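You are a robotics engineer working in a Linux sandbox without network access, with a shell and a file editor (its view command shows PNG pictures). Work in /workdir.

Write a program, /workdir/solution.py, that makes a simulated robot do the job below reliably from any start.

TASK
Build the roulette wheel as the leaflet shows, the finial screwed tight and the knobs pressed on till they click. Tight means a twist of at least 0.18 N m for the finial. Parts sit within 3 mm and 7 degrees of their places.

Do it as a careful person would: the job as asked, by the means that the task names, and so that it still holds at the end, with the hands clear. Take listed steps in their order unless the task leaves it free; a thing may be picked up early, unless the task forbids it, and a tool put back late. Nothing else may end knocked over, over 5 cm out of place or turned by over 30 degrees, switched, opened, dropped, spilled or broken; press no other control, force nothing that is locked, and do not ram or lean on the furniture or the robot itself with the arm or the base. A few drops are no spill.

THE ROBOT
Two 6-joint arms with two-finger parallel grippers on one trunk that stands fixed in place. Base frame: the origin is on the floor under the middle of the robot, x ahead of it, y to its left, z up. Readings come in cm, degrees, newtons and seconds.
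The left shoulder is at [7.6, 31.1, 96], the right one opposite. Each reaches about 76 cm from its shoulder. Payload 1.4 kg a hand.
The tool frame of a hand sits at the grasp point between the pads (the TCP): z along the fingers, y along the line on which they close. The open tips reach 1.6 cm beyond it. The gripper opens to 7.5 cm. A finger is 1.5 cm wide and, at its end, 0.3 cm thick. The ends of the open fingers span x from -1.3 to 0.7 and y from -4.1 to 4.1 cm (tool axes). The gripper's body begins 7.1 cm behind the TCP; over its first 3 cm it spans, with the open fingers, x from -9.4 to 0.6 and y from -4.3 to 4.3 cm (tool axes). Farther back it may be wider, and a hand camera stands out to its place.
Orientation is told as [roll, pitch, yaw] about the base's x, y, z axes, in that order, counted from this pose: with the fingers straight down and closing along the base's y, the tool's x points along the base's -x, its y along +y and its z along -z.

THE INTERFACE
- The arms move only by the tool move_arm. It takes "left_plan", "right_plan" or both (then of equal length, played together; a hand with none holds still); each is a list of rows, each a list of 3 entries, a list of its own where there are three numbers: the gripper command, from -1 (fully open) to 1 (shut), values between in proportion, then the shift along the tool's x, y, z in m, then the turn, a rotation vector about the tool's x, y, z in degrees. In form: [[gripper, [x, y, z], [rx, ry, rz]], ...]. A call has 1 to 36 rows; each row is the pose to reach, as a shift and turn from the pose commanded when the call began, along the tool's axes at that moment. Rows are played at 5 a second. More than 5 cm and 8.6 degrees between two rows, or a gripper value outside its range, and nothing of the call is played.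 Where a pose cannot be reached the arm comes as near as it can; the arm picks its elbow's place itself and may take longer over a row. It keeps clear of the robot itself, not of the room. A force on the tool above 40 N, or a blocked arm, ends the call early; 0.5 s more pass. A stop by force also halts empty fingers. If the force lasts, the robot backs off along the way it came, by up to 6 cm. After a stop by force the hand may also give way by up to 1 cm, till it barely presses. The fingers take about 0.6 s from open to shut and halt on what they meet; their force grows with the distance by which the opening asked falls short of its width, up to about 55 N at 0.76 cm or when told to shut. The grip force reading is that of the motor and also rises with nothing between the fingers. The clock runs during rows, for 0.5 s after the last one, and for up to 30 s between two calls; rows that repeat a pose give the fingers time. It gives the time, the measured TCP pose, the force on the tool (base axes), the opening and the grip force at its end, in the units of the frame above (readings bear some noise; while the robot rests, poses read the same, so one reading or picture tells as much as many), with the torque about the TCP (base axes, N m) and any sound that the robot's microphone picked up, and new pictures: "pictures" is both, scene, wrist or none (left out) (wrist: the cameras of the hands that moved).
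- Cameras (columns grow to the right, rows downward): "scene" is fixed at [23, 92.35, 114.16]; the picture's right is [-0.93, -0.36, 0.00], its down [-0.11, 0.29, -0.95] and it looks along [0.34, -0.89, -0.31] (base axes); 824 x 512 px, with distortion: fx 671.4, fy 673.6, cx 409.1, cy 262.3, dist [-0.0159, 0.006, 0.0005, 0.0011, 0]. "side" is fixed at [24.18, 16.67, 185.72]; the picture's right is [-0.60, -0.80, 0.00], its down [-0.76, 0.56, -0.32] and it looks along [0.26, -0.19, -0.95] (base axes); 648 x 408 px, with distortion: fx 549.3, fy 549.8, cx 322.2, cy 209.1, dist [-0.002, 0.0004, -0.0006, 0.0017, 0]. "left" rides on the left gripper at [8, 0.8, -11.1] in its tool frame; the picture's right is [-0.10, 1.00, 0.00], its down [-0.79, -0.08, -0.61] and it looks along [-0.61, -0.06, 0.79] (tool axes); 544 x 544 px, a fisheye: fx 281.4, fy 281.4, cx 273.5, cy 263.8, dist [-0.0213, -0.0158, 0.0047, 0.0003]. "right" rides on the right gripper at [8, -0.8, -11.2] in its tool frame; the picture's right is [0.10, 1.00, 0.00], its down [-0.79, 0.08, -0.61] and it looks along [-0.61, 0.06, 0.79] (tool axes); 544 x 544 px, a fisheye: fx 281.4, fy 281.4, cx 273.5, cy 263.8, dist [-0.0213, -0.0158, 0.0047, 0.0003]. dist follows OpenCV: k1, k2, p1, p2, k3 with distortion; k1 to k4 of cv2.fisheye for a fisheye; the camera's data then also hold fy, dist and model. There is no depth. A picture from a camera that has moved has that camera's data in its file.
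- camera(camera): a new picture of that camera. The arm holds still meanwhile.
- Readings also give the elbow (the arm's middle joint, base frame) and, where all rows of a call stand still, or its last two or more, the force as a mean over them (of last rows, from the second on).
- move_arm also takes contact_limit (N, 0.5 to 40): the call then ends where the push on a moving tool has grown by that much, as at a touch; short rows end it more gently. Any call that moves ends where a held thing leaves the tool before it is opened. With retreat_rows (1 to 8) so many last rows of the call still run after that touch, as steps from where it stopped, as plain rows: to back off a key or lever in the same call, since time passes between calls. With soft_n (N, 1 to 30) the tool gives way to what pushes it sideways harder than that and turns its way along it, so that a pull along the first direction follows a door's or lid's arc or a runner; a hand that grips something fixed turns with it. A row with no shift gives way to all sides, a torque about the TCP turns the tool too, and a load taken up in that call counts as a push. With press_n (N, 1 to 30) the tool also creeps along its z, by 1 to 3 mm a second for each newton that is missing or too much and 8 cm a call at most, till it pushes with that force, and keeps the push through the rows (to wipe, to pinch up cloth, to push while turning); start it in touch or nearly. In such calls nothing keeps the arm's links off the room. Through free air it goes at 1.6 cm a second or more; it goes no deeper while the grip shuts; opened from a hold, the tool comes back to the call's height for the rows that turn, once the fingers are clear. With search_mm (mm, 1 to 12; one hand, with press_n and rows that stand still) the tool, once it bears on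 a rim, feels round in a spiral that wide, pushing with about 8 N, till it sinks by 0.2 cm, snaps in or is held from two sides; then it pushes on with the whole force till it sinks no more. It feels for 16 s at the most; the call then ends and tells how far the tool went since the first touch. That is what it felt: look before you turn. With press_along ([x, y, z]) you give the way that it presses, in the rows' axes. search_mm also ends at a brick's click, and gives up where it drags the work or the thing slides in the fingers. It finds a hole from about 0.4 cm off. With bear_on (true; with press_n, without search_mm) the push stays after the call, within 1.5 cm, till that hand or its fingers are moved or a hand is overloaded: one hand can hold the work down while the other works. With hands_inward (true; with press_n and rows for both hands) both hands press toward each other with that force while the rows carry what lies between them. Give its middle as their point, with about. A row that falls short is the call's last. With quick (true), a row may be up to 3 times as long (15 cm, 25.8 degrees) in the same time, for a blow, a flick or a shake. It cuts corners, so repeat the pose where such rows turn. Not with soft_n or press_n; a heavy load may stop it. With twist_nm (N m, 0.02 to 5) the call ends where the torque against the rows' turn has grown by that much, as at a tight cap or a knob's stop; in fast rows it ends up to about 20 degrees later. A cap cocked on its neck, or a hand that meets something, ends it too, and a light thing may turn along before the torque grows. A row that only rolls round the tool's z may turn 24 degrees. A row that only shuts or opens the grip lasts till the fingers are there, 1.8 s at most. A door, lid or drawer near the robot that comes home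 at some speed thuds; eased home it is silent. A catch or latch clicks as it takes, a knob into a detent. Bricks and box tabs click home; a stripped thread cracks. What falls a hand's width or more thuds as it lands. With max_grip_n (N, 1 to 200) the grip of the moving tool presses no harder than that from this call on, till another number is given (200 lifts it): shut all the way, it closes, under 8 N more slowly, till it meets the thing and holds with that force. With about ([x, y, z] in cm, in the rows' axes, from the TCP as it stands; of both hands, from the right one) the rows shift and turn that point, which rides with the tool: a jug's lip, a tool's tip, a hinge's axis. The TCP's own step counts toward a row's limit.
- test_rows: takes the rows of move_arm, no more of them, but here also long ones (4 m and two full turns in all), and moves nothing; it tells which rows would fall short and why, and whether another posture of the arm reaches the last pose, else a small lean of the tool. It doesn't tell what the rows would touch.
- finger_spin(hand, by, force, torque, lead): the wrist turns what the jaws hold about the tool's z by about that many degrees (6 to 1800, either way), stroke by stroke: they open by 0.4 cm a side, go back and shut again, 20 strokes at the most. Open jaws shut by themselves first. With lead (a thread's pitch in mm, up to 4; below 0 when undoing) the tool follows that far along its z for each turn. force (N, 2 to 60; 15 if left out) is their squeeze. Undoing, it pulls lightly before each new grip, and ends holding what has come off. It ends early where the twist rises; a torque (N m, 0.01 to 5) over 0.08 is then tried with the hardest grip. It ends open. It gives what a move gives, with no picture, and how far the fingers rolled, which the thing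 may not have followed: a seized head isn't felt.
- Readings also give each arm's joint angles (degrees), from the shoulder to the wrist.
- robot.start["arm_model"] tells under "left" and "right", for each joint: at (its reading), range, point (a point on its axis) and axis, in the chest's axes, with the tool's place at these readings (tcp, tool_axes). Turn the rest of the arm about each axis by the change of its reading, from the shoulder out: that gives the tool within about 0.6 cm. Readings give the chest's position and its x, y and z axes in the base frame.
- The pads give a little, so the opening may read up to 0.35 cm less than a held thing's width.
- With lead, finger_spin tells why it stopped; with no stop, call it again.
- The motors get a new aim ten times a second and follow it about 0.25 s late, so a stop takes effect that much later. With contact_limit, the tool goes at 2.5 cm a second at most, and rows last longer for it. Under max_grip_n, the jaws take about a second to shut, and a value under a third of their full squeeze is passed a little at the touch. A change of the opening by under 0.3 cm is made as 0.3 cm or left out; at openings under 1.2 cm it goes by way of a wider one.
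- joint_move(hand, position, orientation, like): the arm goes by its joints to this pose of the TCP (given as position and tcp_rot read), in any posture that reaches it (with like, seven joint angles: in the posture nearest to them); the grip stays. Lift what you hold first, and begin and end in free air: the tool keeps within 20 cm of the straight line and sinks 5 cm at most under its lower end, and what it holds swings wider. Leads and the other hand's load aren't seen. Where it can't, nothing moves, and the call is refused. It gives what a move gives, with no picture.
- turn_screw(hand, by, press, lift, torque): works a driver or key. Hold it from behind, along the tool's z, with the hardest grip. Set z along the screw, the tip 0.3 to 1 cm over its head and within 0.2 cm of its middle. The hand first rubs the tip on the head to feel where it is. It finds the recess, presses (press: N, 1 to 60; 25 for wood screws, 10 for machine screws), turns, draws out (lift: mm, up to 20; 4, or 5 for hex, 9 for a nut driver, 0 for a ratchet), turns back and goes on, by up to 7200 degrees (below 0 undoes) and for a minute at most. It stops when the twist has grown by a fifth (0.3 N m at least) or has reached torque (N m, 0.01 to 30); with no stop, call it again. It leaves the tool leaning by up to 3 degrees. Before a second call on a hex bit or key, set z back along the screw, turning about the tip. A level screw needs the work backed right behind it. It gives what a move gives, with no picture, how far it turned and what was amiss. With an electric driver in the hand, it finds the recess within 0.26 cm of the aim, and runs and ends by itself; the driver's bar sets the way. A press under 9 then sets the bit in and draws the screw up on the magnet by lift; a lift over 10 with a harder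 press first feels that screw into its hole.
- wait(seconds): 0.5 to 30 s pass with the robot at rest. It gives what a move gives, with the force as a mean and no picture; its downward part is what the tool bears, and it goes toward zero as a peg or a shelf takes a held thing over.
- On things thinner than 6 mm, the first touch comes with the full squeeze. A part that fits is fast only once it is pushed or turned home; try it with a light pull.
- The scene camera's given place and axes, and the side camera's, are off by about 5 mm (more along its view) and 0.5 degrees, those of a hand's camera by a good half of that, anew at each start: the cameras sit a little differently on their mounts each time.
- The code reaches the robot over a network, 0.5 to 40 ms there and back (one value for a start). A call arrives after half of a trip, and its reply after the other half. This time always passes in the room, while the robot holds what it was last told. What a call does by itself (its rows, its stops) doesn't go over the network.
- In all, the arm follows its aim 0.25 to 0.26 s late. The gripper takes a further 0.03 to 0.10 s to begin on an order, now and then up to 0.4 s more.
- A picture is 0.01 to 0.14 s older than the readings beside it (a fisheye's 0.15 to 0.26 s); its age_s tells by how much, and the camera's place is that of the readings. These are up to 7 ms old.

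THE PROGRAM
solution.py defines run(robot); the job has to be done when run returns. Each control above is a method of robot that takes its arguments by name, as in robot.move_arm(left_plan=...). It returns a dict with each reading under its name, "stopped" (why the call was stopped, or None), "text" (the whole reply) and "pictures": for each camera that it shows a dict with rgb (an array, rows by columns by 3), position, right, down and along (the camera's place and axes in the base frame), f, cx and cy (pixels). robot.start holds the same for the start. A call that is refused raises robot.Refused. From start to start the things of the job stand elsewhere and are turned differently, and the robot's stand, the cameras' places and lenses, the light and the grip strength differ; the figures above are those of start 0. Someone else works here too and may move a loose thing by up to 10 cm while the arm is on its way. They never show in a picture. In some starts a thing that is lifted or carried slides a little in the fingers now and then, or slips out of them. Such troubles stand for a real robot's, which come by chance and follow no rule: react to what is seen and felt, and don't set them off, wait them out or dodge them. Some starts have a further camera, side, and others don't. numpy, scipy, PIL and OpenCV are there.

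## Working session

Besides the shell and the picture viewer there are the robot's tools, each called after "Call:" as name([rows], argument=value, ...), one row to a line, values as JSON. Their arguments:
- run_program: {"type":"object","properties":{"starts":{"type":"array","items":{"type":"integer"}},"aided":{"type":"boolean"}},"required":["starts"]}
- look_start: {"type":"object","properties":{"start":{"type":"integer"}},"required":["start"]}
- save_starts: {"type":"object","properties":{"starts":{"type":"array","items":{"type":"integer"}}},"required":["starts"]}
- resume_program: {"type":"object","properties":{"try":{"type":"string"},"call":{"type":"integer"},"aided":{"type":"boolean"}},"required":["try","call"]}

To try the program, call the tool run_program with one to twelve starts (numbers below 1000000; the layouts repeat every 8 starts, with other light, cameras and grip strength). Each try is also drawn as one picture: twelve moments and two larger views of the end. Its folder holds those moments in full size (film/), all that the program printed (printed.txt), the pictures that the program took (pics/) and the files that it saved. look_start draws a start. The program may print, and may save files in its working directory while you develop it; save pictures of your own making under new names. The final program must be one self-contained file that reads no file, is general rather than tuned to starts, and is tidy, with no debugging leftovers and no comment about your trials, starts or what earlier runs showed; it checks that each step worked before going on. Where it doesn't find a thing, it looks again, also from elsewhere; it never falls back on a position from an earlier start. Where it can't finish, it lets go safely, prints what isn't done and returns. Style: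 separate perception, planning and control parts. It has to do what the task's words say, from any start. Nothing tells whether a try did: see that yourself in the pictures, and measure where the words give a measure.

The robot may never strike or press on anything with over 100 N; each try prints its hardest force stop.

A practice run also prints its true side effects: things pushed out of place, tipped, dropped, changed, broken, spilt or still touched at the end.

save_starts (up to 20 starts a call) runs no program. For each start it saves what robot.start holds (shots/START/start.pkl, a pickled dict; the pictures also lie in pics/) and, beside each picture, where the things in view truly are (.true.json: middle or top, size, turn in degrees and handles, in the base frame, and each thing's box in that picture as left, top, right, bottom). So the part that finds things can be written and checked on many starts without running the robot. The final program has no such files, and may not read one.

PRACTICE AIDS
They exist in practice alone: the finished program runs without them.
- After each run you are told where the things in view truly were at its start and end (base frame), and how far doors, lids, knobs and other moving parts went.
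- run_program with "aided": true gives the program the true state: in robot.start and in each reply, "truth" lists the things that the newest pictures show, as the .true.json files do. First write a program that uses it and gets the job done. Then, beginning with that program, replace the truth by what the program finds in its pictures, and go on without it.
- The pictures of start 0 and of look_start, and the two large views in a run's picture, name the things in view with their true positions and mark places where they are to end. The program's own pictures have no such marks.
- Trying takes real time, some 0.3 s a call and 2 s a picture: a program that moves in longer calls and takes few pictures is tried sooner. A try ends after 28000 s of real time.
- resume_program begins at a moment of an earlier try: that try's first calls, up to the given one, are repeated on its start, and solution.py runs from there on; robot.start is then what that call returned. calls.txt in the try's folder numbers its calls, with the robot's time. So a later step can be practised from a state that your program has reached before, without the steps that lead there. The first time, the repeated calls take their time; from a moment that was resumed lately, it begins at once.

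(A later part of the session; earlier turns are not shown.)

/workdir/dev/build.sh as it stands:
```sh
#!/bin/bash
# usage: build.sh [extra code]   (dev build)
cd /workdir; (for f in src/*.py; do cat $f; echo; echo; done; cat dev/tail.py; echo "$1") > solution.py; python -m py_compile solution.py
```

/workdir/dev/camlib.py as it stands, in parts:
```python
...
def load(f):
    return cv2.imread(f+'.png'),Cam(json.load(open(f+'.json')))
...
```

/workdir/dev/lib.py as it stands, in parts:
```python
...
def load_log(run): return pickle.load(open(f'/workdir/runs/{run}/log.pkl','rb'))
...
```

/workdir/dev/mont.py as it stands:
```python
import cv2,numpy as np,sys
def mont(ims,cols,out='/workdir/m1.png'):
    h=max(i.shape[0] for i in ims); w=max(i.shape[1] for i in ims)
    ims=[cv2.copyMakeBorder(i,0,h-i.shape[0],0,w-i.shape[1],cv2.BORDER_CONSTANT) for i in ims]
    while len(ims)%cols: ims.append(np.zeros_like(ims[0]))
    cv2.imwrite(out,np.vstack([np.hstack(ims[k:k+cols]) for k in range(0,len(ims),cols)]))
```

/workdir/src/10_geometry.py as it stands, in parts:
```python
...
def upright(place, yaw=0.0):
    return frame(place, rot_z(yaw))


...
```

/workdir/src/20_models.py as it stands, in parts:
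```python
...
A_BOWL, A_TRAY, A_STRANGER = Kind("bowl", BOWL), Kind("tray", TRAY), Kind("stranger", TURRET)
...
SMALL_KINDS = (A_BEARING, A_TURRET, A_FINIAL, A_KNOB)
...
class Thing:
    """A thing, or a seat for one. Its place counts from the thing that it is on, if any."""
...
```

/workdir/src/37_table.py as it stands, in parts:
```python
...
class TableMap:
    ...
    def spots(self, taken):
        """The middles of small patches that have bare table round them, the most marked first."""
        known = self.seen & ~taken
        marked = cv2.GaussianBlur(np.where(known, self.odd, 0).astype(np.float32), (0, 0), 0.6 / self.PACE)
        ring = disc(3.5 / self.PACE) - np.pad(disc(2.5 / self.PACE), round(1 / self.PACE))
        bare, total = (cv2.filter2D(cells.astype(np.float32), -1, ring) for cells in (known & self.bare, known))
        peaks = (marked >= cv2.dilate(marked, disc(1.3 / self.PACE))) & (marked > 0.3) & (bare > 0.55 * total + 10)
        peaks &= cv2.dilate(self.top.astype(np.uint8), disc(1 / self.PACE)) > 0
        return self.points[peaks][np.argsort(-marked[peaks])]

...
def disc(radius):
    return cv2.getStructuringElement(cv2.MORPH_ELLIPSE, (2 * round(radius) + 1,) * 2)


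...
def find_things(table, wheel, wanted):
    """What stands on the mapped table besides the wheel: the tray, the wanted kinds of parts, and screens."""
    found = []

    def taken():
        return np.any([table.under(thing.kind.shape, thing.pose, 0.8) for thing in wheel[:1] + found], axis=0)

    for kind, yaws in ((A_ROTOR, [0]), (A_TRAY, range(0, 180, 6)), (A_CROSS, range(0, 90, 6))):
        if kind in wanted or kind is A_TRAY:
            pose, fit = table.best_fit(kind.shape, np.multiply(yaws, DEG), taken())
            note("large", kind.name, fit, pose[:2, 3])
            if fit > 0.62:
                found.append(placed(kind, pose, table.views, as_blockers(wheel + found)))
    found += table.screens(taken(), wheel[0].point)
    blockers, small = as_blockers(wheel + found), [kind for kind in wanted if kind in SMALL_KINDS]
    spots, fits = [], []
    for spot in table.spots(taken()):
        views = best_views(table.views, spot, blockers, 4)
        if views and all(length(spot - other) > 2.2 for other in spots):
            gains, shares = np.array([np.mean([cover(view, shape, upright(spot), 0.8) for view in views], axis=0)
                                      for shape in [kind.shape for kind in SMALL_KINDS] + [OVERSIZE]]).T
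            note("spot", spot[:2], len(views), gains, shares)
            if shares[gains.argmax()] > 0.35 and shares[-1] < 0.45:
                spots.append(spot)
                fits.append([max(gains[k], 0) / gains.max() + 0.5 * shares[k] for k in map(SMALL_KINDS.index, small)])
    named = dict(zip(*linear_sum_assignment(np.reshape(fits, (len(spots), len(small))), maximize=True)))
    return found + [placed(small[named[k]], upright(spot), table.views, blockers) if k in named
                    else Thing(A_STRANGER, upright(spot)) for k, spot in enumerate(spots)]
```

```bash
cd /workdir; cat src/60_arm* src/70_cell* src/80_fitter*
```

```text
# ======================================================================================
# Control
# ======================================================================================

SHAKE = np.array([0.6, 1.7, -1.5, 0.9, 0.6, 0.5]) * DEG


class Dropped(Trouble):
    """A part has left the fingers."""


def reading_of(reply, side):
    turn = Rotation.from_euler("xyz", reply[side + "_tcp_rot"], degrees=True).as_matrix()
    return frame(reply[side + "_position"], turn @ HAND_DOWN)


def camera_of(picture):
    left, _, right = np.linalg.svd(np.array([picture["right"], picture["down"], picture["along"]], float).T)
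    return frame(picture["position"], left @ right)


def quiver(aims, first, last):
    """Adds to rows of joint angles a to-and-fro whose strength runs from first to last."""
    strengths = np.linspace(first, last, len(aims))
    return [aim + SHAKE * strength * (-1) ** k for k, (aim, strength) in enumerate(zip(aims, strengths))]


class Link:
    """The robot, its newest readings, and the sounds that it has picked up."""

    def __init__(self, robot):
        self.robot, self.reply, self.sounds = robot, robot.start, ""

    def move(self, side, rows):
        try:
            self.reply = self.robot.move_arm(**{side + "_plan": rows})
        except self.robot.Refused as refusal:
            raise Trouble(f"the robot refused a move: {refusal}") from None
        self.sounds += f"{self.reply.get('heard') or ''}"
        return self.reply["stopped"]

    def picture(self, side):
        return self.robot.camera(camera=side)["pictures"][side]


class Arm:
    """Moves one hand to true poses. Friction in the joints is shaken out by a fading quiver."""

    def __init__(self, link, side):
        self.link, self.side, self.other = link, side, None
        self.aim = reading_of(link.reply, side)
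        base = np.array(link.reply["chest position"], float) + (6, 30 if side == "left" else -30, 0)
        picture = link.reply["pictures"][side]
        self.model = ArmModel(base, inverse(self.aim) @ camera_of(picture), picture)
        self.opening, self.grip, self.parked = OPEN, None, False
        self.lag = np.zeros(6)

    @property
    def joints(self):
        return joints_for(self.model.base, reading_of(self.link.reply, self.side))

    @property
    def hand(self):
        return self.model.hand(self.joints)

    @property
    def gap(self):
        return self.link.reply[self.side + "_finger_gap"]

    @property
    def twist(self):
        """The torque that resists a clockwise turn about the vertical."""
        return self.link.reply[self.side + "_ft_torque"][2]

    def joints_at(self, pose):
        joints = self.model.joints(pose)
        if joints is None:
            raise Trouble("a place is out of reach")
        return joints

    def aim_for(self, pose):
        return self.joints_at(pose) + self.lag

    def play(self, aims):
        """Plays rows of joint angles."""
        poses, self.parked = [self.aim], False
        for joints in aims:
            poses += line_between(poses[-1], tool_pose(self.model.base, joints), 4.9, 8.4 * DEG)
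        for first in range(1, len(poses), 36):
            batch = poses[first:first + 36]
            steps = [inverse(self.aim) @ pose for pose in batch]
            stop = self.link.move(self.side, [[1 - 2 * self.opening / OPEN, (step[:3, 3] / 100).tolist(),
                                               (rotation_vector(step[:3, :3]) / DEG).tolist()] for step in steps])
            self.aim = tool_pose(self.model.base, self.joints + self.lag) if stop else batch[-1]
            if self.grip and self.gap < 0.4 * self.grip.kind.gap:
                name, self.grip = self.grip.kind.name, None
                raise Dropped(f"the {name} slipped out of the fingers")
            if stop:
                raise Trouble(f"the {self.side} arm was stopped: {stop}")

    def follow(self, path, speed):
        """Runs along a dense path at so many cm a row, starting and ending gently."""
        self.play(self.paced(path, speed) + [self.aim_for(path[-1])])

    def paced(self, path, speed):
        aims = np.array([joints_for(self.model.base, self.aim)] + [self.aim_for(pose) for pose in path])
        steps = [step_between(a, b) for a, b in zip([self.hand] + path, path)]
        rows = np.cumsum([0] + [max(length(step[:3]) / speed, length(step[3:]) / (7.5 * DEG), 1e-6) for step in steps])
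        count = math.ceil(rows[-1]) + 1
        paces = np.minimum(1, 0.5 * np.minimum(np.arange(1, count + 1), np.arange(count, 0, -1)))
        times = np.cumsum(paces) / paces.sum() * rows[-1]
        return list(np.array([np.interp(times, rows, column) for column in aims.T]).T)

    def settle(self, pose, within=0.05):
        """Brings the hand, in free air, exactly to a nearby pose, and learns how it trails its aim there."""
        for _ in range(3):
            aim = self.aim_for(pose)
            self.play(self.paced(line_between(self.hand, pose), 1.5) + quiver([aim] * 10, 1.0, 0.0))
            self.lag = aim - self.joints
            if length(self.hand[:3, 3] - pose[:3, 3]) < within:
                break

    def glide(self, start, end):
        """Goes slowly and with a quiver from one pose toward another; gives how much too high it ends."""
        aims = [self.aim_for(pose) for pose in line_between(start, end, 0.17)]
        self.play(quiver(aims, 0.8, 0.5) + quiver(aims[-1:] * 5, 0.5, 0.0))
        return self.hand[2, 3] - end[2, 3]

    def press(self, pose, force, point):
        """Stays at a pose while pushing on a point with a force."""
        aim = self.aim_for(pose) + self.model.strain(pose, force, point)
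        self.play(list(np.linspace(joints_for(self.model.base, self.aim), aim, 4))[1:] + quiver([aim] * 4, 0.4, 0.0))

    def relax(self):
        """Stops pushing on anything."""
        self.play(list(np.linspace(joints_for(self.model.base, self.aim), self.joints + self.lag, 4))[1:])

        self.opening = opening
        self.play([joints_for(self.model.base, self.aim)] * 2)

    def shoot(self):
        load = (self.grip.kind.shape, self.grip.pose) if self.grip else None
        return Shot(self.model, self.link.picture(self.side), self.joints, self.gap, load)
class Cell:
    """The two arms, how they get about, and how they look round."""

    def __init__(self, robot):
        self.link, self.world = Link(robot), World()
        self.arms = [Arm(self.link, side) for side in SIDES]
        self.arms[0].other, self.arms[1].other = self.arms[::-1]
        self.surveys = 0

    def travel(self, arm, pose, floor=0.0):
        path = Space(self.world, arm, floor=floor, margin=0.3).route(arm.hand, pose, max(arm.gap, arm.opening * (not arm.grip)), arm.grip)
        arm.follow(path, 3.0 if arm.grip else 4.5)

    def go(self, arm, pose, opening=None, floor=0.0, within=0.3):
        """Brings a hand to a pose, with the other arm out of the way, and opens it there as wanted."""
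        self.park(arm.other, floor)
        self.travel(arm, pose, floor)
        arm.opening = arm.opening if opening is None else opening
        arm.settle(pose, within)

    def park(self, arm, floor=0.0):
        if not arm.parked:
            self.travel(arm, parking_pose(arm.model.base, arm.grip.lean if arm.grip else 5 * DEG), floor)
            arm.parked = True

    def rise(self, arm, height):
        arm.settle(Space(self.world, arm).highest(arm.hand, height), 0.3)

    def shots_from(self, arm, poses, floor=0.0):
        """Takes a picture at each of some poses that the hand can get to."""
        for pose, opening in zip(poses, itertools.cycle((OPEN, 5.5, 3.5))):
            try:
                self.go(arm, pose, opening, floor, within=np.inf)
            except Trouble as trouble:
                note("no shot", trouble)
                continue
            yield arm.shoot()

    def overview(self):
        self.surveys += 1
        return [shot for arm in self.arms if not arm.grip
                for shot in self.shots_from(arm, survey_poses(arm.model.base, self.surveys - 1))]

    def survey(self):
        """Looks over the table with both hands and learns the arms' errors from the bowl."""
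        for arm in sorted(self.arms, key=lambda arm: abs(arm.hand[1, 3])):
            self.park(arm)
        shots, sightings = [], []
        while not sightings:
            if self.surveys == 3:
                raise Trouble("the bowl is nowhere to be seen")
            shots = self.overview()
            for arm in self.arms:
                arm.model.sight_fingers([shot for shot in shots if shot.model is arm.model])
            sightings = list(filter(None, map(sight_bowl, shots)))
        self.learn(shots, sightings)
        for arm in self.arms:
            poses = calibration_poses(Space(self.world, arm, floor=11), self.world.bowl.pose, 6)
            for shot in self.shots_from(arm, poses, floor=11):
                shots.append(shot)
                sightings += filter(None, [sight_bowl(shot, self.world.bowl.pose)])
        if self.learn(shots, sightings) > 1:
            self.world.take_stock(self.overview())

    def learn(self, shots, sightings):
        """Sets up the arms' models and the world anew; gives the number of places where the bowl has stood."""
        result, world = calibrate_allowing_a_move(sightings), self.world
        for model, errors in result.errors.items():
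            model.errors = errors
        world.bowl = Thing(A_BOWL, result.bowls[-1])
        world.height, world.things = world.bowl.point[2], [world.bowl]
        note("learn", len(sightings), result.cost, np.round(result.misfits, 1), world.bowl.point, yaw_of(world.bowl.pose) / DEG, len(result.bowls))
        for arm in self.arms:
            arm.model.cloth = cloth_colour([shot.view() for shot in shots if shot.model is arm.model], world.bowl.pose)
        world.take_stock(shots)
        return len(result.bowls)

    def find_bowl(self, shots):
        """Takes the bowl's pose from the first of some shots that shows it well; gives False if none does."""
        bowl = self.world.bowl
        for shot in shots:
            sighting = sight_bowl(shot, bowl.pose, self.world.filled_slots)
            if sighting and length(sighting.bowl[:3, 3] - carry(shot.view().hand, shot.model.mount[:3, 3])) < 48:
                note("bowl", step_between(bowl.pose, sighting.bowl) / np.repeat([1, DEG], 3))
                bowl.place = upright((*sighting.bowl[:2, 3], self.world.height), yaw_of(sighting.bowl))
                return True
        return False

    def seek_bowl(self):
        """Looks for the bowl from above its last place, with a free hand, and then from farther off."""
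        for arm in sorted(self.arms, key=lambda arm: length(self.world.bowl.point - arm.model.base)):
            if not arm.grip:
                poses = calibration_poses(Space(self.world, arm, floor=13), self.world.bowl.pose, 3)
                if self.find_bowl(self.shots_from(arm, poses + survey_poses(arm.model.base, 0), floor=13)):
                    return
        raise Trouble("the bowl is nowhere to be seen")
class Fitter:
    """Takes parts and puts them down or into their seats, checking each step."""

    PROBES = [(0, 0), (0.13, 0), (-0.13, 0), (0, 0.13), (0, -0.13), (0.27, 0), (-0.27, 0)]

    def __init__(self, cell):
        self.cell, self.world = cell, cell.world

    def look(self, arm, *trackers, yaws=(0.0,)):
        """Takes a picture, and finds in it what the hand holds and the tracked things."""
        shot = arm.shoot()
        if arm.grip:
            if not arm.grip.update(shot.view(past_load=False)):
                raise Trouble(f"the {arm.grip.kind.name} sits askew in the fingers")
            shot.load = (arm.grip.kind.shape, arm.grip.pose)
        view = shot.view()
        for tracker in trackers:
            if not tracker.update(view, yaws):
                raise Missing(tracker.thing, shot)
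            tracker.thing.found_at(tracker.pose)
        return view

    def approach(self, grasp):
        """Brings the open hand round a loose part, looking as it comes down."""
        arm, part, kind = grasp.arm, grasp.thing, grasp.thing.kind
        turn = grasp.yaw - yaw_of(part.pose)

        def hand():
            return grasp_pose(kind, part.pose, yaw_of(part.pose) + turn if kind.grip_turns else grasp.yaw, grasp.lean)

        space = Space(self.world, arm, part, without=[part], margin=0)
        tracker = Tracker(self.world, part, spread(0.7, 0.3, 0.4 * DEG, 4 * DEG))
        if PLATE.cuts(part.point[None], carry(raised(hand(), 3), arm.model.mount[:3, 3]), 1.2)[0]:
            for pose in close_poses(Space(self.world, arm), part, 2):
                self.cell.go(arm, pose, OPEN)
                self.look(arm, tracker)
        self.cell.go(arm, space.highest(hand(), 5), kind.opening)
        if part.on:
            view = self.look(arm, Tracker(self.world, part.on, tracker.doubt))
            tracker = Tracker(self.world, part, spread(0.2, 0.15, 0.6 * DEG, 3 * DEG))
            if not tracker.update(view):
                raise Missing(part)
            part.found_at(tracker.pose)
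        else:
            self.look(arm, tracker)
        if not tracker.sightings:
            raise Missing(part)
        for rise in (min(kind.height - kind.tip_height, 2) + 0.5, 0):
            arm.settle(space.highest(hand(), rise))
            self.look(arm, tracker)

    def take(self, grasp):
        arm, part, kind = grasp.arm, grasp.thing, grasp.thing.kind
        self.approach(grasp)
        held = inverse(arm.hand) @ part.pose
        arm.set_grip(0)
        note("closed", kind.name, arm.gap, held[:3, 3])
        if abs(arm.gap - kind.gap) > 0.3:
            arm.set_grip(kind.opening)
            raise Missing(part)
        self.world.things.remove(part)
        arm.grip = Grip(kind, grasp.lean, held, held, Thing(kind, part.place, part.on))
        self.cell.rise(arm, 2)
        self.look(arm)

    def let_go(self, arm, thing):
        """Opens the hand, leaving a thing behind, and draws back a little."""
        arm.grip = None
        self.world.things.append(thing)
        arm.set_grip(thing.kind.opening)
        self.cell.rise(arm, min(thing.kind.height - thing.kind.tip_height, 2) + 1)

    @staticmethod
    def hand_for(grasp, place):
        """The hand's pose that has its part upright at a place."""
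        pose = upright(place[:3, 3], yaw_of(place)) @ inverse(grasp.arm.grip.pose)
        turn = wrapped(grasp.yaw - hand_yaw(pose))
        return swung(pose, place[:3, 3], round(turn / math.pi) * math.pi if grasp.thing.kind is A_DEFLECTOR else turn)

    def put(self, grasp):
        if grasp.thing.on is None:
            self.set_down(grasp)
        else:
            self.seat(grasp)

    def set_down(self, grasp):
        """Stands the held part on the table."""
        arm, place = grasp.arm, grasp.thing
        self.cell.go(arm, raised(self.hand_for(grasp, place.pose), 2))
        self.look(arm)
        pose = self.hand_for(grasp, place.pose)
        arm.settle(raised(pose, 0.9), 0.1)
        arm.glide(raised(pose, 0.9), raised(pose, -0.6))
        arm.relax()
        left_at = arm.hand @ arm.grip.pose
        part = Thing(place.kind, upright(left_at[:3, 3], yaw_of(left_at)))
        note("set down", part.kind.name, step_between(place.pose, left_at)[:3])
        self.let_go(arm, part)

    def seat(self, grasp):
        """Lowers the held part into its seat, lets go, and sees that it sits there."""
        arm, seat, kind = grasp.arm, grasp.thing, grasp.thing.kind
        tracker = Tracker(self.world, seat.on, spread(0.5, 0.3, 0.4 * DEG, (4 if kind is A_KNOB else 2) * DEG))

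        def hand():
            mouth = tracker.pose @ raised(seat.place, kind.entry)
            return self.hand_for(grasp, raised(mouth, -kind.entry))

        self.cell.go(arm, Space(self.world, arm).highest(hand(), kind.entry + (3.3 if kind is A_DEFLECTOR else 2.2)))
        self.look(arm, tracker, yaws=np.array([0, -8, 8, -16, 16] if kind is A_KNOB else [0]) * DEG)
        arm.settle(raised(hand(), kind.entry + 0.6))
        self.look(arm, tracker)
        pose = self.enter(arm, hand(), kind)
        if kind is A_KNOB:
            self.click_on(arm, pose, seat)
        elif kind is A_FINIAL:
            self.start_thread(arm, pose, seat)
        arm.relax()
        yaw = yaw_of(arm.hand @ arm.grip.pose) - yaw_of(seat.on.pose)
        part = Thing(kind, seat.place if kind is A_DEFLECTOR else upright(seat.place[:3, 3], yaw), seat.on)
        self.let_go(arm, part)
        self.confirm(arm, part, tracker)

    def enter(self, arm, pose, kind):
        """Feels the held part down to a pose, trying a little to the sides if it stands on a rim."""
        depth = 0.15 if kind is A_KNOB else -0.35
        for probe in self.PROBES:
            aside = shifted(pose, rot_z(hand_yaw(pose)) @ (*probe, 0))
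            arm.settle(raised(aside, kind.entry + 0.3))
            level, short = kind.entry + 0.3, 0.0
            for drop in (1.3, 2, 2, 2):
                if level > depth and short < 0.45:
                    start, level = level, max(depth, level - drop)
                    short = arm.glide(raised(aside, start), raised(aside, level))
                    note("glide", kind.name, probe, level, short, arm.hand[:2, 3] - aside[:2, 3])
            if level + short < max(depth, 0) + 0.27:
                return aside
            arm.relax()
        raise Trouble(f"the {kind.name} does not go into its seat")

    def click_on(self, arm, pose, seat):
        """Presses the held knob on till it clicks, going with the rotor as that tips."""
        link, rotor = self.cell.link, seat.on.on
        strength, link.sounds = arm.model.strength(pose, seat.point), ""
        for force, share in zip((3, 6, 9, 13, 16, 19, 22, 25), (0, 0.45, 1, 1, 1, 1, 1, 1)):
            if "snap" not in link.sounds and force < strength + 3:
                tipped = rotor_tipped(rotor, seat.point, share * ROTOR_PLAY)
                arm.press(tipped @ pose, -min(force, strength) * tipped[:3, 2], carry(tipped, seat.point))
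                note("press", force, strength, step_between(pose, arm.hand) / np.repeat([1, DEG], 3), link.sounds)
        arm.press(tipped @ pose, -3 * UP, seat.point)
        arm.press(pose, 0 * UP, seat.point)
        if "snap" not in link.sounds:
            raise Trouble("a knob does not click on")

    def start_thread(self, arm, pose, seat):
        """Gives the finial its first part of a turn before it is let go."""
        space = Space(self.world, arm, seat)
        poses = [swung(raised(pose, -0.35), seat.point, -turn * DEG) for turn in range(6, 121, 6)]
        poses = list(itertools.takewhile(lambda pose: space.room(raised(pose, 0.35), 3.8, reserve=4 * DEG) > 0, poses))
        arm.play([arm.aim_for(pose) for pose in poses + poses[-1:] * 2])

    def confirm(self, arm, part, tracker):
        """Sees that a part that has been let go sits in its seat; if not, it counts as loose."""
        view = arm.shoot().view()
        tracker.doubt = tracker.doubt + spread(0.1, 0.1, 0.3 * DEG, (4 if part.kind is A_KNOB else 0.5) * DEG)
        tracker.update(view)
        expected = tracker.pose @ part.place
        match = locate(view, part.kind.shape, expected, spread(0.1, 0.3, 3 * DEG, 3 * DEG), self.world.blockers(part))
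        step = step_between(expected, match.pose)
        note("confirm", part.kind.name, match.score, match.share, step / np.repeat([1, DEG], 3))
        if match.score < 0.65 or length(step[:3]) > 0.4 or length(step[3:5]) > 7 * DEG:
            note("NOT SEATED")
```

```bash
cd /workdir; cat src/85_turner* src/90_job*; cat dev/lib.py dev/t7.py dev/t10.py
```

```text
class Turner:
    """Turns the finial, the rotor by it, and the bowl by its rim."""

    def __init__(self, cell, fitter):
        self.cell, self.world, self.fitter = cell, cell.world, fitter
        self.idle_twist, self.tries = 0.0, 0

    def surround(self, arm, finial, yaw, lean, tipped=np.eye(4)):
        """Brings the open hand round the finial; gives a function from the hand's yaw to its pose there."""
        tracker = Tracker(self.world, finial, spread(0.4, 0.3, 0.8 * DEG, 1 * DEG), tipped @ finial.pose)

        def hand(yaw):
            return frame(tracker.pose[:3, 3], tipped[:3, :3]) @ grasp_pose(A_FINIAL, np.eye(4), yaw, lean)

        space = Space(self.world, arm)
        self.cell.travel(arm, space.highest(hand(yaw), 4.5))
        arm.opening = A_FINIAL.opening + 0.4
        for rise in (4, 1.6, 0):
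            arm.settle(space.highest(hand(yaw), rise), 0.3 if rise > 2 else 0.05)
            shot = arm.shoot()
            if not tracker.update(shot.view()):
                raise Missing(finial, shot)
        return hand, tracker

    @staticmethod
    def grip_finial(arm):
        arm.set_grip(0)
        if abs(arm.gap - A_FINIAL.gap) > 0.3:
            raise Trouble("the fingers have missed the finial")

    def run_down(self, finial):
        """Screws the finial down stroke by stroke, until it must be seated and the rotor turns with it."""
        stroke = plan_stroke(self.world, self.cell.arms, finial, 130 * DEG)
        arm, ends, twists = stroke.arm, [], []
        note("stroke", arm.side, stroke.lean / DEG, stroke.first / DEG, stroke.last / DEG)
        self.cell.park(arm.other)
        hand, tracker = self.surround(arm, finial, stroke.last, stroke.lean)
        for yaw in (stroke.last, stroke.first):
            arm.follow([hand(between) for between in np.linspace(hand_yaw(arm.hand), yaw, 30)], 2)
            arm.settle(hand(yaw))
            tracker.doubt = tracker.doubt + spread(0.12, 0.04, 0.3 * DEG, 0.1 * DEG)
            tracker.update(arm.shoot().view())
            ends.append(np.r_[yaw, tracker.pose[:3, 3], arm.lag])
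        finial.found_at(tracker.pose)
        steps = np.linspace(ends[1], ends[0], 2 + int(stroke.span / (7.5 * DEG)))
        start = finial.place[2, 3]

        def aims(rows, push=0.0):
            height = finial.place[2, 3] - start - push
            return [arm.joints_at(grasp_pose(A_FINIAL, frame(row[1:4] + height * UP), row[0], stroke.lean)) + row[4:] for row in rows]

        turns = (start - FINIAL_TIGHT) / THREAD_PITCH + 1.3
        for _ in range(math.ceil(turns * 2 * math.pi / stroke.span)):
            self.grip_finial(arm)
            arm.play(aims([*steps, steps[-1]], push=0.3))
            twists.append(arm.twist)
            note("stroke", arm.twist, arm.gap, step_between(hand(stroke.last), arm.hand) / np.repeat([1, DEG], 3))
            lowest = max(FINIAL_TIGHT, finial.place[2, 3] - THREAD_PITCH * stroke.span / (2 * math.pi))
            finial.place = raised(finial.place, lowest - finial.place[2, 3])
            arm.play(aims(steps[-1:]))
            arm.set_grip(A_FINIAL.opening)
            arm.play(aims([*steps[::-1], steps[0]]))
        self.idle_twist = max(0.0, float(np.median(twists)))
        self.cell.rise(arm, 4)

    def tighten(self, finial):
        """Tightens the finial while the other hand holds the rotor down on the bowl."""
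        stroke = plan_stroke(self.world, self.cell.arms, finial, 100 * DEG)
        brakes, self.tries = plan_brakes(self.world, stroke, finial), self.tries + 1
        if not brakes:
            raise Trouble("the other hand cannot hold the rotor")
        brake = brakes[3 * (self.tries - 1) % len(brakes)]
        worker, helper, rotor = stroke.arm, stroke.arm.other, finial.on
        self.cell.go(helper, raised(brake.pose, 3), 0)
        seen = Tracker(self.world, rotor, spread(0.6, 0.3, 0.4 * DEG, 1 * DEG))
        shot = helper.shoot()
        if not seen.update(shot.view()):
            raise Missing(rotor, shot)
        shift = seen.pose[:3, 3] - rotor.point
        pose, point, tipped = shifted(brake.pose, shift), brake.point + shift, rotor_tipped(rotor, brake.point)
        helper.settle(raised(pose, 0.6), 0.1)
        forces = np.linspace(0, min(brake.strength, 14), 5)
        for force in forces[1:]:
            helper.press(raised(pose, -0.4), -force * UP, point)
        note("braking", forces[-1], step_between(pose, helper.hand) / np.repeat([1, DEG], 3))
        try:
            self.world.finial_tight = self.twist_home(finial, brake.stroke, tipped)
            self.cell.rise(worker, 4)
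        finally:
            for force in forces[2::-1]:
                helper.press(pose, -force * UP, point)
        self.cell.park(worker)
        self.cell.rise(helper, 3)
        if not self.world.finial_tight:
            raise Trouble("the finial does not come tight")

    def twist_home(self, finial, stroke, tipped):
        """Turns in small steps until the twist is well above what is asked; gives False if it never is."""
        arm, yaws = stroke.arm, np.arange(stroke.first, stroke.last - 0.01, -5 * DEG)
        hand, _ = self.surround(arm, finial, stroke.first, stroke.lean, tipped)
        for _ in range(12):
            arm.settle(hand(stroke.first))
            self.grip_finial(arm)
            twists = [0.0]
            for yaw in yaws[1:]:
                arm.play([arm.aim_for(hand(yaw))] * 3)
                twists.append(arm.twist - self.idle_twist)
                if min(twists[-2:]) > 0.28 or twists[-1] > 0.42:
                    break
            note("twists", self.idle_twist, np.array(twists))
            arm.relax()
            arm.set_grip(A_FINIAL.opening + 0.4)
            if sorted(twists)[-2] > 0.24 or twists[-1] > 0.42:
                return True
            arm.follow([hand(back) for back in yaws[::-1]], 2)
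        return False

    def spin(self, finial, angle):
        """Spins the rotor clockwise by its tight finial."""
        stroke = plan_stroke(self.world, self.cell.arms, finial, angle)
        arm, cross = stroke.arm, self.world.fitted(A_CROSS)[0]
        note("spin", arm.side, angle / DEG, stroke.span / DEG, stroke.lean / DEG)
        self.cell.park(arm.other)
        hand, _ = self.surround(arm, finial, stroke.first, stroke.lean)
        self.grip_finial(arm)
        arm.follow([hand(yaw) for yaw in np.linspace(stroke.first, stroke.last, 30)], 2)
        arm.set_grip(A_FINIAL.opening)
        cross.place = swung(cross.place, cross.place[:3, 3], -stroke.span)
        self.cell.rise(arm, 4)

    def find_cross(self):
        """Sees how the cross is turned, and on which of its pins the knobs are."""
        cross = self.world.fitted(A_CROSS)[0]
        arm = min(self.cell.arms, key=lambda arm: length(cross.point - arm.model.base))
        for pose in close_poses(Space(self.world, arm), cross, 3):
            self.cell.go(arm, pose, OPEN)
            view, knobs = arm.shoot().view(), self.world.fitted(A_KNOB)
            blockers = as_blockers(self.world.fitted(A_FINIAL), 0.05)
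            match = locate(view, CROSS, cross.pose, spread(0.4, 0.3, 0.5 * DEG, 30 * DEG), blockers, np.arange(-45, 45, 5) * DEG)
            note("cross", match.score, step_between(cross.pose, match.pose) / np.repeat([1, DEG], 3))
            if match.score > 0.72:
                turned = [match.pose @ upright((0, 0, 0), quarter * 90 * DEG) for quarter in range(4)]
                doubt = spread(0.1, 0.1, 1 * DEG, 1 * DEG)
                cross.found_at(max(turned, key=lambda pose: sum(locate(view, KNOB, pose @ knob.place, doubt, blockers).score
                                                                for knob in knobs)))
                return
        raise Missing(self.world.bowl)

    def shift_bowl(self, shift):
        """Takes the bowl by its rim and slides it."""
        arm, bowl = shift.arm, self.world.bowl
        note("shift", arm.side, shift.bearing / DEG, shift.way, step_between(bowl.pose, shift.goal) / np.repeat([1, DEG], 3))
        tracker = Tracker(self.world, bowl, spread(0.5, 0.3, 0.4 * DEG, 2 * DEG))
        self.cell.go(arm, raised(rim_pose(bowl.pose, shift.bearing, shift.way), 3), RIM_OPENING)
        self.fitter.look(arm, tracker)
        pose = rim_pose(bowl.pose, shift.bearing, shift.way)
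        hold = inverse(bowl.pose) @ pose
        arm.settle(pose, 0.15)
        arm.set_grip(0)
        if not 1.5 < arm.gap < 2.5:
            raise Trouble("the fingers have missed the bowl's rim")
        goal = shifted(shift.goal, (bowl.point[2] - shift.goal[2, 3]) * UP)
        arm.follow([place @ hold for place in line_between(bowl.pose, goal, 0.5, 2 * DEG)], 0.8)
        arm.relax()
        arm.set_grip(RIM_OPENING)
        moved = arm.hand @ inverse(hold)
        bowl.place = upright((*moved[:2, 3], self.world.height), yaw_of(moved))
        self.cell.rise(arm, 4)
        self.cell.seek_bowl()
class Job:
    """Builds the wheel in the leaflet's order, and picks up the thread again after a setback."""

    MOST_SETBACKS, MOST_SHIFTS = 20, 10

    def __init__(self, robot):
        self.cell = Cell(robot)
        self.world, self.arms = self.cell.world, self.cell.arms
        self.fitter = Fitter(self.cell)
        self.turner = Turner(self.cell, self.fitter)
        self.setbacks = self.shifts = 0
        self.cross_seen = False

    def build(self):
        if self.world.bowl is None:
            self.cell.survey()
        trouble = None
        while self.world.still_to_fit() or not self.world.finial_tight:
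            mark(self)
            try:
                if trouble:
                    trouble, cause = None, trouble
                    self.recover(cause)
                self.advance()
            except Trouble as new:
                note("TROUBLE", new, where())
                trouble, self.setbacks = new, self.setbacks + 1
                if self.setbacks > self.MOST_SETBACKS:
                    raise

    def advance(self):
        """Does the next piece of work."""
        kind = (self.world.still_to_fit() + [A_KNOB])[0]
        holder = next((arm for arm in self.arms if arm.grip), None)
        if holder:
            self.finish_carry(holder)
        elif kind is not A_DEFLECTOR and not middle_is_handy(self.world, self.arms) and self.draw_bowl_in():
            pass
        elif kind is A_KNOB and not self.world.finial_tight:
            self.screw()
        elif kind is not A_KNOB or self.present_pin():
            self.fetch(kind)

    def fetch(self, kind):
        """Takes a loose part toward its seat, unless the bowl has to be moved first."""
        if not self.world.loose(kind):
            raise Missing(Thing(kind, np.eye(4)))
        plan = plan_carry(self.world, self.arms, kind, 0.5)
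        if kind is A_DEFLECTOR and plan.cost > FAIR_COST and self.turn_slots_near():
            return
        if plan.cost == np.inf:
            plan = plan_carry(self.world, self.arms, kind, 0.0)
        if plan.cost == np.inf:
            raise Trouble(f"no arm can bring the {kind.name} to its seat")
        note("PLAN", kind.name, plan.take.arm.side, "%.1f" % plan.cost, "lean %.0f yaws %.0f %.0f" % (plan.take.lean / DEG, plan.take.yaw / DEG, plan.put.yaw / DEG), plan.take.thing.point[:2], plan.put.thing.point)
        self.fitter.take(plan.take)
        self.fitter.put(plan.put)

    def finish_carry(self, arm):
        """Brings a part that is already in a hand to a seat, or else back to the table."""
        kind, home = arm.grip.kind, arm.grip.home
        grasp = plan_put(self.world, arm, self.world.open_seats(kind)) if arm.grip.setbacks < 2 else None
        places = [home] if home.on else bare_places(self.world, kind, [arm], arm.hand[:3, 3], 8)
        grasp = grasp or plan_put(self.world, arm, places)
        arm.grip.setbacks += 1
        if grasp is None:
            raise Trouble(f"there is no place to put the {kind.name}")
        self.fitter.put(grasp)

    def shift_bowl(self, awkwardness, turns):
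        shift = plan_shift(self.world, self.arms, awkwardness, turns) if self.shifts < self.MOST_SHIFTS else None
        if shift:
            self.shifts += 1
            self.turner.shift_bowl(shift)
        return shift is not None

    def turn_slots_near(self):
        part = self.world.loose(A_DEFLECTOR)[0]
        arm = min(self.arms, key=lambda arm: length(part.root.point - arm.model.base))
        return self.shift_bowl(slots_awkwardness(arm, self.world.open_seats(A_DEFLECTOR)), np.arange(-60, 61, 15) * DEG)

    def draw_bowl_in(self):
        parts = [thing.point for thing in self.world.loose(A_KNOB)] or [self.world.bowl.point]
        worker = min(self.arms, key=lambda arm: length(np.mean(parts + [self.world.bowl.point] * 4, axis=0) - arm.model.base))
        return self.shift_bowl(middle_awkwardness(worker), np.array([0, -15, 15]) * DEG)

    def screw(self):
        finial, self.cross_seen = self.world.fitted(A_FINIAL)[0], False
        if finial.place[2, 3] > FINIAL_TIGHT + 0.01:
            self.turner.run_down(finial)
        else:
            self.turner.tighten(finial)

    def present_pin(self):
        """Gives True once the cross has been seen with an empty pin where a hand can press hard enough."""
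        if not self.cross_seen:
            self.turner.find_cross()
            self.cross_seen = True
        angle = plan_spin(self.world, self.arms)
        if angle:
            self.cross_seen = False
            self.turner.spin(self.world.fitted(A_FINIAL)[0], angle)
        return not angle

    def back_off(self):
        """Takes both hands off the work; a part that is held stays held."""
        for arm in sorted(self.arms, key=lambda arm: -arm.hand[2, 3]):
            if not arm.parked:
                arm.relax()
                if not arm.grip and arm.opening == 0 and arm.gap > 0.3:
                    arm.set_grip(arm.gap + 1.5)
                self.cell.rise(arm, 4)

    def recover(self, trouble):
        """Brings what is known up to date after a setback."""
        self.back_off()
        self.cross_seen = False
        if isinstance(trouble, Missing) and trouble.thing.root is self.world.bowl:
            self.cell.seek_bowl()
        elif isinstance(trouble, Missing) and trouble.thing.on:
            self.world.things.remove(trouble.thing)
        elif isinstance(trouble, (Missing, Dropped)):
            shots = self.cell.overview() + getattr(trouble, "shots", [])
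            self.cell.find_bowl(shots)
            self.world.take_stock(shots)

    def stand_down(self):
        """Puts down what is held and takes the hands clear."""
        for arm in self.arms:
            for _ in range(2):
                try:
                    if arm.grip:
                        arm.grip.setbacks = 2
                        self.finish_carry(arm)
                    self.cell.park(arm)
                except Trouble:
                    with suppress(Trouble):
                        self.back_off()

    def left_undone(self):
        undone = [kind.name for kind in self.world.still_to_fit()]
        return undone + ["tightening the finial"] * (not self.world.finial_tight)


def run(robot):
    job = Job(robot)
    try:
        job.build()
    except Trouble as trouble:
        print(f"Stopped, as {trouble}. Not done: {', '.join(job.left_undone())}.")
    else:
        print("The wheel is built.")
    job.stand_down()
"""loads src modules into one namespace for dev scripts"""
import glob,os,pickle,sys,time
for _f in sorted(glob.glob('/workdir/src/*.py')): exec(compile(open(_f).read(),_f,'exec'),globals())
np.set_printoptions(precision=2,suppress=True,linewidth=200)
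from mont import mont
def crop(view,P,r,size=400,matches=(),gamma=0.7):
    u=view.project(np.array(P,float)); h=2*r*281/length(view.eye-P); s=size/h
    M=np.array([[s,0,size/2-s*u[0]],[0,s,size/2-s*u[1]]])
    im=cv2.warpAffine((255*(view.rgb[:,:,::-1]/255.)**gamma).astype(np.uint8),M,(size,size),flags=cv2.INTER_CUBIC)
    for m in matches:
        if m.outline is None: continue
        px=view.project(carry(m.pose,m.outline.rows[:,:3])) @M[:,:2].T+M[:,2]
        for p,w in zip(px,m.weights): cv2.circle(im,tuple(np.round(p*8).astype(int)),12,(0,0,255) if w>.4 else (255,0,0),-1,cv2.LINE_AA,3)
        cv2.putText(im,'%.2f'%m.score,(2,14),0,.5,(255,255,255))
    return im
BASES={'left':np.array([6,30,96.]),'right':np.array([6,-30,96.])}
def read_pose_(rep,side): return frame(rep[side+'_position'],Rotation.from_euler('xyz',rep[side+'_tcp_rot'],degrees=True).as_matrix()@HAND_DOWN)
def cam_pose_(pic):
    u,_,vt=np.linalg.svd(np.array([pic['right'],pic['down'],pic['along']],float).T); return frame(pic['position'],u@vt)
def logpics(run,tag=None): return [e for e in pickle.load(open(f'/workdir/runs/{run}/log.pkl','rb')) if e['kind']=='pic' and (tag is None or e['tag']==tag)]
import traceback
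def note(*a): print(*a)
def load_ck(run,name,robot=None):
    class U(pickle.Unpickler):
        def persistent_load(s,k): return robot if k=='robot' else globals()[k]
    return U(open(f'/workdir/runs/{run}/ck_{name}.pkl','rb')).load()
def load_log(run): return pickle.load(open(f'/workdir/runs/{run}/log.pkl','rb'))
class ReplayEnd(Exception): pass
class Replay:
    class Refused(Exception): pass
    def __init__(s,run,at=0):
        s.start,s.log=load_log(run); s.i=at
    def __getattr__(s,name):
        if name.startswith('_'): raise AttributeError(name)
        def call(**kw):
            if s.i>=len(s.log) or s.log[s.i][0]!=name: raise ReplayEnd((s.i,name))
            s.i+=1; return s.log[s.i-1][2]
        return call
import json
KINDS={'bowl':A_BOWL,'bearing':A_BEARING,'rotor':A_ROTOR,'turret':A_TURRET,'cross':A_CROSS,'deflector':A_DEFLECTOR,'finial':A_FINIAL,'knob':A_KNOB}
def tpose(t): return upright([*t['centre'][:2],t['foot_top_z'][0]],t['yaw']*DEG)
def true_things(k):
    seen={}
    for f in glob.glob(f'/workdir/shots/{k}/pics/*.true.json')+glob.glob(f'/workdir/shots/{k}/*.true.json'):
        j=json.load(open(f)); j=j if isinstance(j,list) else [v for v in j.values() if isinstance(v,list)][0]
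        for t in j: seen[(t['name'],tuple(t['centre']))]=t
    T=[Thing(KINDS[t['name'].split()[-1]],tpose(t)) for t in seen.values()]
    d=[t.pose for t in T if t.kind is A_DEFLECTOR]; m=np.mean([p[:3,3] for p in d],0); m[2]=74
    return T+[Thing(A_TRAY,upright(m,yaw_of(d[0])))]
def ideal(side): return ArmModel(BASES[side],frame((8,.8 if side=='left' else -.8,-11.1)),None)
def load_survey(r):
    d=pickle.load(open('/workdir/dev/surveys.pkl','rb'))[r]; M=[]
    for b,m,e in d['models']: M.append(ArmModel(b,m,d['shots'][0][1])); M[-1].errors=e
    shots=[Shot(M[k],p,j,g) for k,p,j,g in d['shots']]
    for m in M: m.cloth=cloth_colour([s.view() for s in shots if s.model is m],d['bowl'])
    return M,shots,d['bowl']
exec(open('lib.py').read())
runs=['038_start104','038_start105','038_start106','038_start109','038_start110','038_start111']
ims=[]; V='-v' in sys.argv
if not V: note=lambda *a:0
W=[k for k in LEAFLET_ORDER for _ in k.seats]
for r in [runs[2],runs[3]] if V else runs:
    M,shots,B=load_survey(r); t=time.time(); bowl=Thing(A_BOWL,B)
    if '-10' in sys.argv: shots=shots[:10]
    T=TableMap([s.view() for s in shots],B[2,3],[(BOWL,B,.5)]); t1=time.time()
    F=find_things(T,[bowl],W)
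    tr=[t for _,_,rep in load_log(r)[1] for t in rep.get('truth') or []]
    def name(f):
        if not tr or f.kind.name in('tray','screen'): return ''
        t=min(tr,key=lambda t:length(t['centre'][:2]-f.point[:2])); d=length(t['centre'][:2]-f.point[:2]); return '%.1f'%d+('' if f.kind.name in t['name'] else '!'+t['name'])
    print(r,'%.1f %.1f'%(t1-t,time.time()-t1),[f.kind.name[:3]+' '+name(f) for f in F])
    im=cv2.cvtColor((T.odd*200).astype(np.uint8),cv2.COLOR_GRAY2BGR); im[~T.top,0]=90
    for f in F:
        cv2.putText(im,f.kind.name[:2],tuple(((f.pose[:2,3]-T.CORNER)/.25).astype(int).tolist()),0,.4,(0,0,255))
        if f.kind.name=='screen': c=f.kind.shape.corners; cv2.polylines(im,[((carry(f.pose,c[:len(c)//2])[:,:2]-T.CORNER)/.25).astype(np.int32)],True,(0,255,0))
    ims.append(im[20:-60,:290])
cv2.imwrite('../m1.png',np.hstack(ims))
exec(open('lib.py').read())
class FA: pass
for r in ['038_start104','038_start105','038_start106','038_start109','038_start110','038_start111']:
    M,shots,B=load_survey(r); W=World(); W.bowl=Thing(A_BOWL,B); W.height=B[2,3]; W.things=[W.bowl]; n=note; note=lambda *a:0; W.take_stock(shots)
    A=[FA(),FA()]
    for a,m,o,s in zip(A,M,A[::-1],SIDES): a.model=m; a.other=o; a.side=s; a.grip=None
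    print('==',r,B[:2,3],len(W.things)); shifts=0
    def shift(awk,turns):
        t=time.time(); s=plan_shift(W,A,awk,turns)
        print('  shift',s and (s.arm.side,s.goal[:2,3],round((yaw_of(s.goal)-yaw_of(W.bowl.pose))/DEG)),'%.1fs'%(time.time()-t))
        if s: W.bowl.place=s.goal
        return s
    out=[]
    while W.still_to_fit():
        k=W.still_to_fit()[0]; t=time.time()
        if k is not A_DEFLECTOR and not middle_is_handy(W,A) and shift(middle_awkwardness(A[0]),np.array([0,-15,15])*DEG): continue
        if k is A_KNOB:
            f=W.fitted(A_FINIAL)[0]
            if not W.finial_tight:
                s=plan_stroke(W,A,f,130*DEG); f.place=upright(9*UP); s2=plan_stroke(W,A,f,100*DEG); b=plan_brakes(W,s2,f); W.finial_tight=True
                out.append('[stroke %s l%.0f %.0f brakes %d %.1fN %.1fs]'%(s.arm.side[0],s.lean/DEG,s.span/DEG,len(b),b[0].strength if b else 0,time.time()-t)); t=time.time()
            a=plan_spin(W,A)
            if a: c=W.fitted(A_CROSS)[0]; c.place=swung(c.place,c.place[:3,3],-a); out.append('spin%.0f'%(a/DEG)); continue
        p=plan_carry(W,A,k,.5)
        if k is A_DEFLECTOR and p.cost>FAIR_COST and shift(slots_awkwardness(A[1],W.open_seats(k)),np.arange(-60,61,15)*DEG): continue
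        if p.cost==np.inf: out.append('tight'); p=plan_carry(W,A,k,0)
        if p.cost==np.inf:
            out.append('NO '+k.name)
            for th in W.loose(k)+W.open_seats(k): R=Reach(W,A[1],th,0); print('   ',th.point[:2],round(yaw_of(th.pose)/DEG),[round(l/DEG) for l in sorted(LEANS) if R[l].cost<9e9],'posture',[round(l/DEG) for l in sorted(LEANS) if min(R.posture_cost(y,l) for y in R.yaws)<9e9])
            break
        out.append('%s%s %s l%.0f c%.1f %.0fs;'%(k.name[:3],'' if p.put.thing.on else '*',p.take.arm.side[0],p.take.lean/DEG,p.cost,time.time()-t))
        W.things.remove(p.take.thing); W.things.append(Thing(k,p.put.thing.place,p.put.thing.on))
        if len(out)>40: break
    print(' '.join(out)); note=n
```

```bash
cd /workdir; python - <<'E'
import re
p='src/37_table.py'; s=open(p).read()
s=s.replace("""        peaks &= cv2.dilate(self.top.astype(np.uint8), disc(1 / self.PACE)) > 0
""","""        peaks &= (cv2.dilate(self.top.astype(np.uint8), disc(1 / self.PACE)) > 0) & (self.points[..., 0] > 15.4)
""")
s=s.replace("""    spots, fits = [], []
    for spot in table.spots(taken()):""","""    spots, fits, sure = [], [], []
    for spot in table.spots(taken()):""")
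s=s.replace("""                fits.append([max(gains[k], 0) / gains.max() + 0.5 * shares[k] for k in map(SMALL_KINDS.index, small)])
""","""                sure.append(len(views) > 1)
                fits.append([max(gains[k], 0) / gains.max() + 0.5 * shares[k] + 0.25 * min(len(views), 3)
                             for k in map(SMALL_KINDS.index, small)])
""")
s=s.replace("""else Thing(A_STRANGER, upright(spot)) for k, spot in enumerate(spots)]""","""else Thing(A_STRANGER, upright(spot)) for k, spot in enumerate(spots) if k in named or sure[k]]""")
open(p,'w').write(s)
p='dev/lib.py'; s=open(p).read()
s=s.replace("""def load_log(run): return pickle.load(open(f'/workdir/runs/{run}/log.pkl','rb'))""","""def load_log(run):
    f=open(f'/workdir/runs/{run}/log.pkl','rb'); first=pickle.load(f)
    if not isinstance(first,dict): return first
    L=[]
    while True:
        try: L.append(pickle.load(f))
        except Exception: return first,L""")
open(p,'w').write(s)
E
cd dev; time python t7.py; time python t10.py
```

```text
038_start104 1.8 2.7 ['rot 1.4', 'tra ', 'cro 1.5', 'scr ', 'tur 1.1', 'fin 1.2', 'bea 1.1', 'kno 3.7!finial', 'kno 11.8!handle cross', 'kno 1.4', 'kno 1.5']
038_start105 1.0 2.3 ['rot 1.1', 'tra ', 'cro 0.7', 'scr ', 'tur 0.6', 'fin 0.6', 'bea 0.6', 'kno 0.7', 'kno 0.7', 'kno 12.4!handle cross', 'kno 11.1!handle cross']
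038_start106 1.0 3.0 ['rot 1.3', 'tra ', 'cro 1.4', 'scr ', 'tur 1.1', 'fin 1.0', 'bea 0.9', 'kno 1.6', 'kno 1.1', 'kno 5.9!finial', 'kno 10.2!finial']
038_start109 1.1 2.9 ['rot 0.6', 'tra ', 'cro 0.7', 'scr ', 'tur 0.3', 'fin 0.5', 'bea 0.5', 'kno 0.5', 'kno 0.5', 'kno 6.8!ball bearing', 'kno 14.0!handle cross', 'str 32.0!handle cross']
038_start110 1.3 3.3 ['rot 1.2', 'tra ', 'cro 0.9', 'scr ', 'tur 0.9', 'fin 0.7', 'bea 0.8', 'kno 0.8', 'kno 0.8', 'kno 4.5!turret', 'kno 13.4']
038_start111 1.3 3.4 ['rot 1.0', 'tra ', 'cro 0.8', 'scr ', 'tur 0.6', 'fin 0.4', 'bea 0.7', 'kno 8.6', 'kno 4.4', 'kno 0.4', 'kno 0.5']
== 038_start104 [59.73  3.06] 20
  shift ('right', array([50.73, -0.94]), 60) 0.3s
  shift ('right', array([50.73, -0.94]), 60) 0.2s
  shift ('right', array([50.73,  7.06]), 0) 0.2s
def r l25 c2.4 0s; def r l20 c1.8 0s; def r l15 c0.9 0s; def r l40 c5.4 0s; def r l40 c4.8 0s; def r l10 c0.7 0s; def r l10 c0.7 0s; def r l20 c1.7 0s; bea l l10 c0.0 0s; rot r l35 c2.8 0s; tur l l15 c0.3 0s; cro l l30 c2.0 0s; fin l l15 c0.3 0s; [stroke l l20 130 brakes 31 11.0N 2.1s] kno l l5 c1.3 2s; kno l l10 c1.5 1s; spin145 kno l l15 c2.1 1s; spin90 kno* l l40 c6.4 1s; kno l l5 c1.0 1s;
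== 038_start105 [46.65  4.4 ] 20
  shift ('right', array([42.65, -4.6 ]), 60) 0.2s
def r l40 c4.3 0s; def r l40 c4.2 0s; def r l10 c1.0 0s; def r l20 c1.3 0s; def r l15 c1.0 0s; def r l20 c1.8 0s; def r l30 c2.7 0s; def r l40 c4.3 0s; bea r l-5 c4.8 1s; rot r l50 c5.8 0s; tur r l10 c0.0 0s; cro l l15 c0.4 0s; fin r l10 c0.0 0s; [stroke r l10 130 brakes 37 14.3N 3.3s] kno l l5 c1.2 4s; kno l l10 c2.2 3s; kno r l-5 c5.7 1s; kno* l l-20 c9.8 1s; kno r l10 c1.8 0s;
== 038_start106 [ 34.12 -31.46] 20
def r l10 c1.1 0s; def r l10 c0.8 0s; def r l10 c0.6 0s; def r l10 c0.5 0s; def r l10 c0.2 0s; def r l10 c0.2 0s; def r l10 c0.2 0s; def r l10 c0.3 0s; bea r l-5 c4.5 1s; rot r l10 c0.0 0s; tur r l10 c0.0 0s; cro r l10 c0.0 0s; fin r l-5 c4.5 0s; [stroke r l10 130 brakes 26 9.2N 1.3s] kno r l10 c0.0 0s; kno r l10 c0.0 0s; kno r l10 c0.2 0s; kno r l0 c0.7 0s;
== 038_start109 [ 32.66 -30.06] 21
  shift ('right', array([ 32.66, -30.06]), -60) 0.2s
    [16.54 -5.32] 0 [] posture [-30, -25, -20, -15, -10, -5, 0, 5, 10, 15, 20, 25, 30, 35, 40, 45, 50, 55]
    [ 36.6  -27.78] -60 [-30, -25, -20, -15, -10, -5, 0, 5, 10, 15, 20, 25, 30, 35, 40, 45, 50, 55] posture [-30, -25, -20, -15, -10, -5, 0, 5, 10, 15, 20, 25, 30, 35, 40, 45, 50, 55]
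def r l10 c0.8 0s; def r l10 c0.7 0s; def r l10 c0.7 0s; def r l10 c0.3 0s; def r l10 c0.3 0s; def r l10 c0.3 0s; def r l10 c0.3 0s; def r l10 c0.4 0s; bea r l10 c0.0 0s; rot r l10 c0.0 0s; tur r l10 c0.2 0s; cro r l10 c0.1 0s; fin r l-20 c3.7 1s; [stroke r l10 130 brakes 18 10.0N 1.6s] kno r l10 c0.0 1s; kno r l10 c0.0 1s; kno r l15 c0.3 1s; tight NO knob
== 038_start110 [46.75  4.91] 20
  shift ('right', array([41.75, -4.09]), 60) 0.2s
def r l40 c4.6 0s; def r l40 c4.4 0s; def r l25 c1.6 0s; def r l10 c0.8 0s; def r l15 c1.0 0s; def r l10 c0.7 0s; def r l15 c0.9 0s; def r l20 c1.6 0s; bea r l-5 c1.4 0s; rot r l45 c5.1 0s; tur r l10 c0.0 0s; cro l l10 c0.3 0s; fin r l-5 c4.9 0s; [stroke r l10 130 brakes 36 14.5N 3.5s] kno r l10 c0.3 4s; kno l l-5 c3.0 3s; kno r l-5 c5.3 2s; kno* l l-10 c8.7 2s; kno r l10 c1.7 1s;
== 038_start111 [ 33.12 -31.05] 20
  shift ('right', array([ 33.12, -31.05]), -45) 0.2s
def r l10 c0.7 0s; def r l10 c0.5 0s; def r l10 c0.5 0s; def r l10 c0.1 0s; def r l10 c0.1 0s; def r l10 c0.1 0s; def r l10 c0.1 0s; def r l10 c0.2 0s; bea r l-5 c4.4 0s; rot r l10 c0.0 0s; tur r l10 c0.0 0s; cro r l10 c0.1 0s; fin r l-5 c4.5 0s; [stroke r l10 130 brakes 25 9.8N 1.4s] kno r l10 c0.0 0s; kno r l10 c0.0 0s; kno r l10 c0.0 0s; kno r l10 c0.0 0s;
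real	0m28.296s
user	0m27.027s
sys	0m1.435s

real	1m24.105s
user	1m23.337s
sys	0m1.076s
```

```bash
cd /workdir; dev/build.sh
```

```text
(no output)
```

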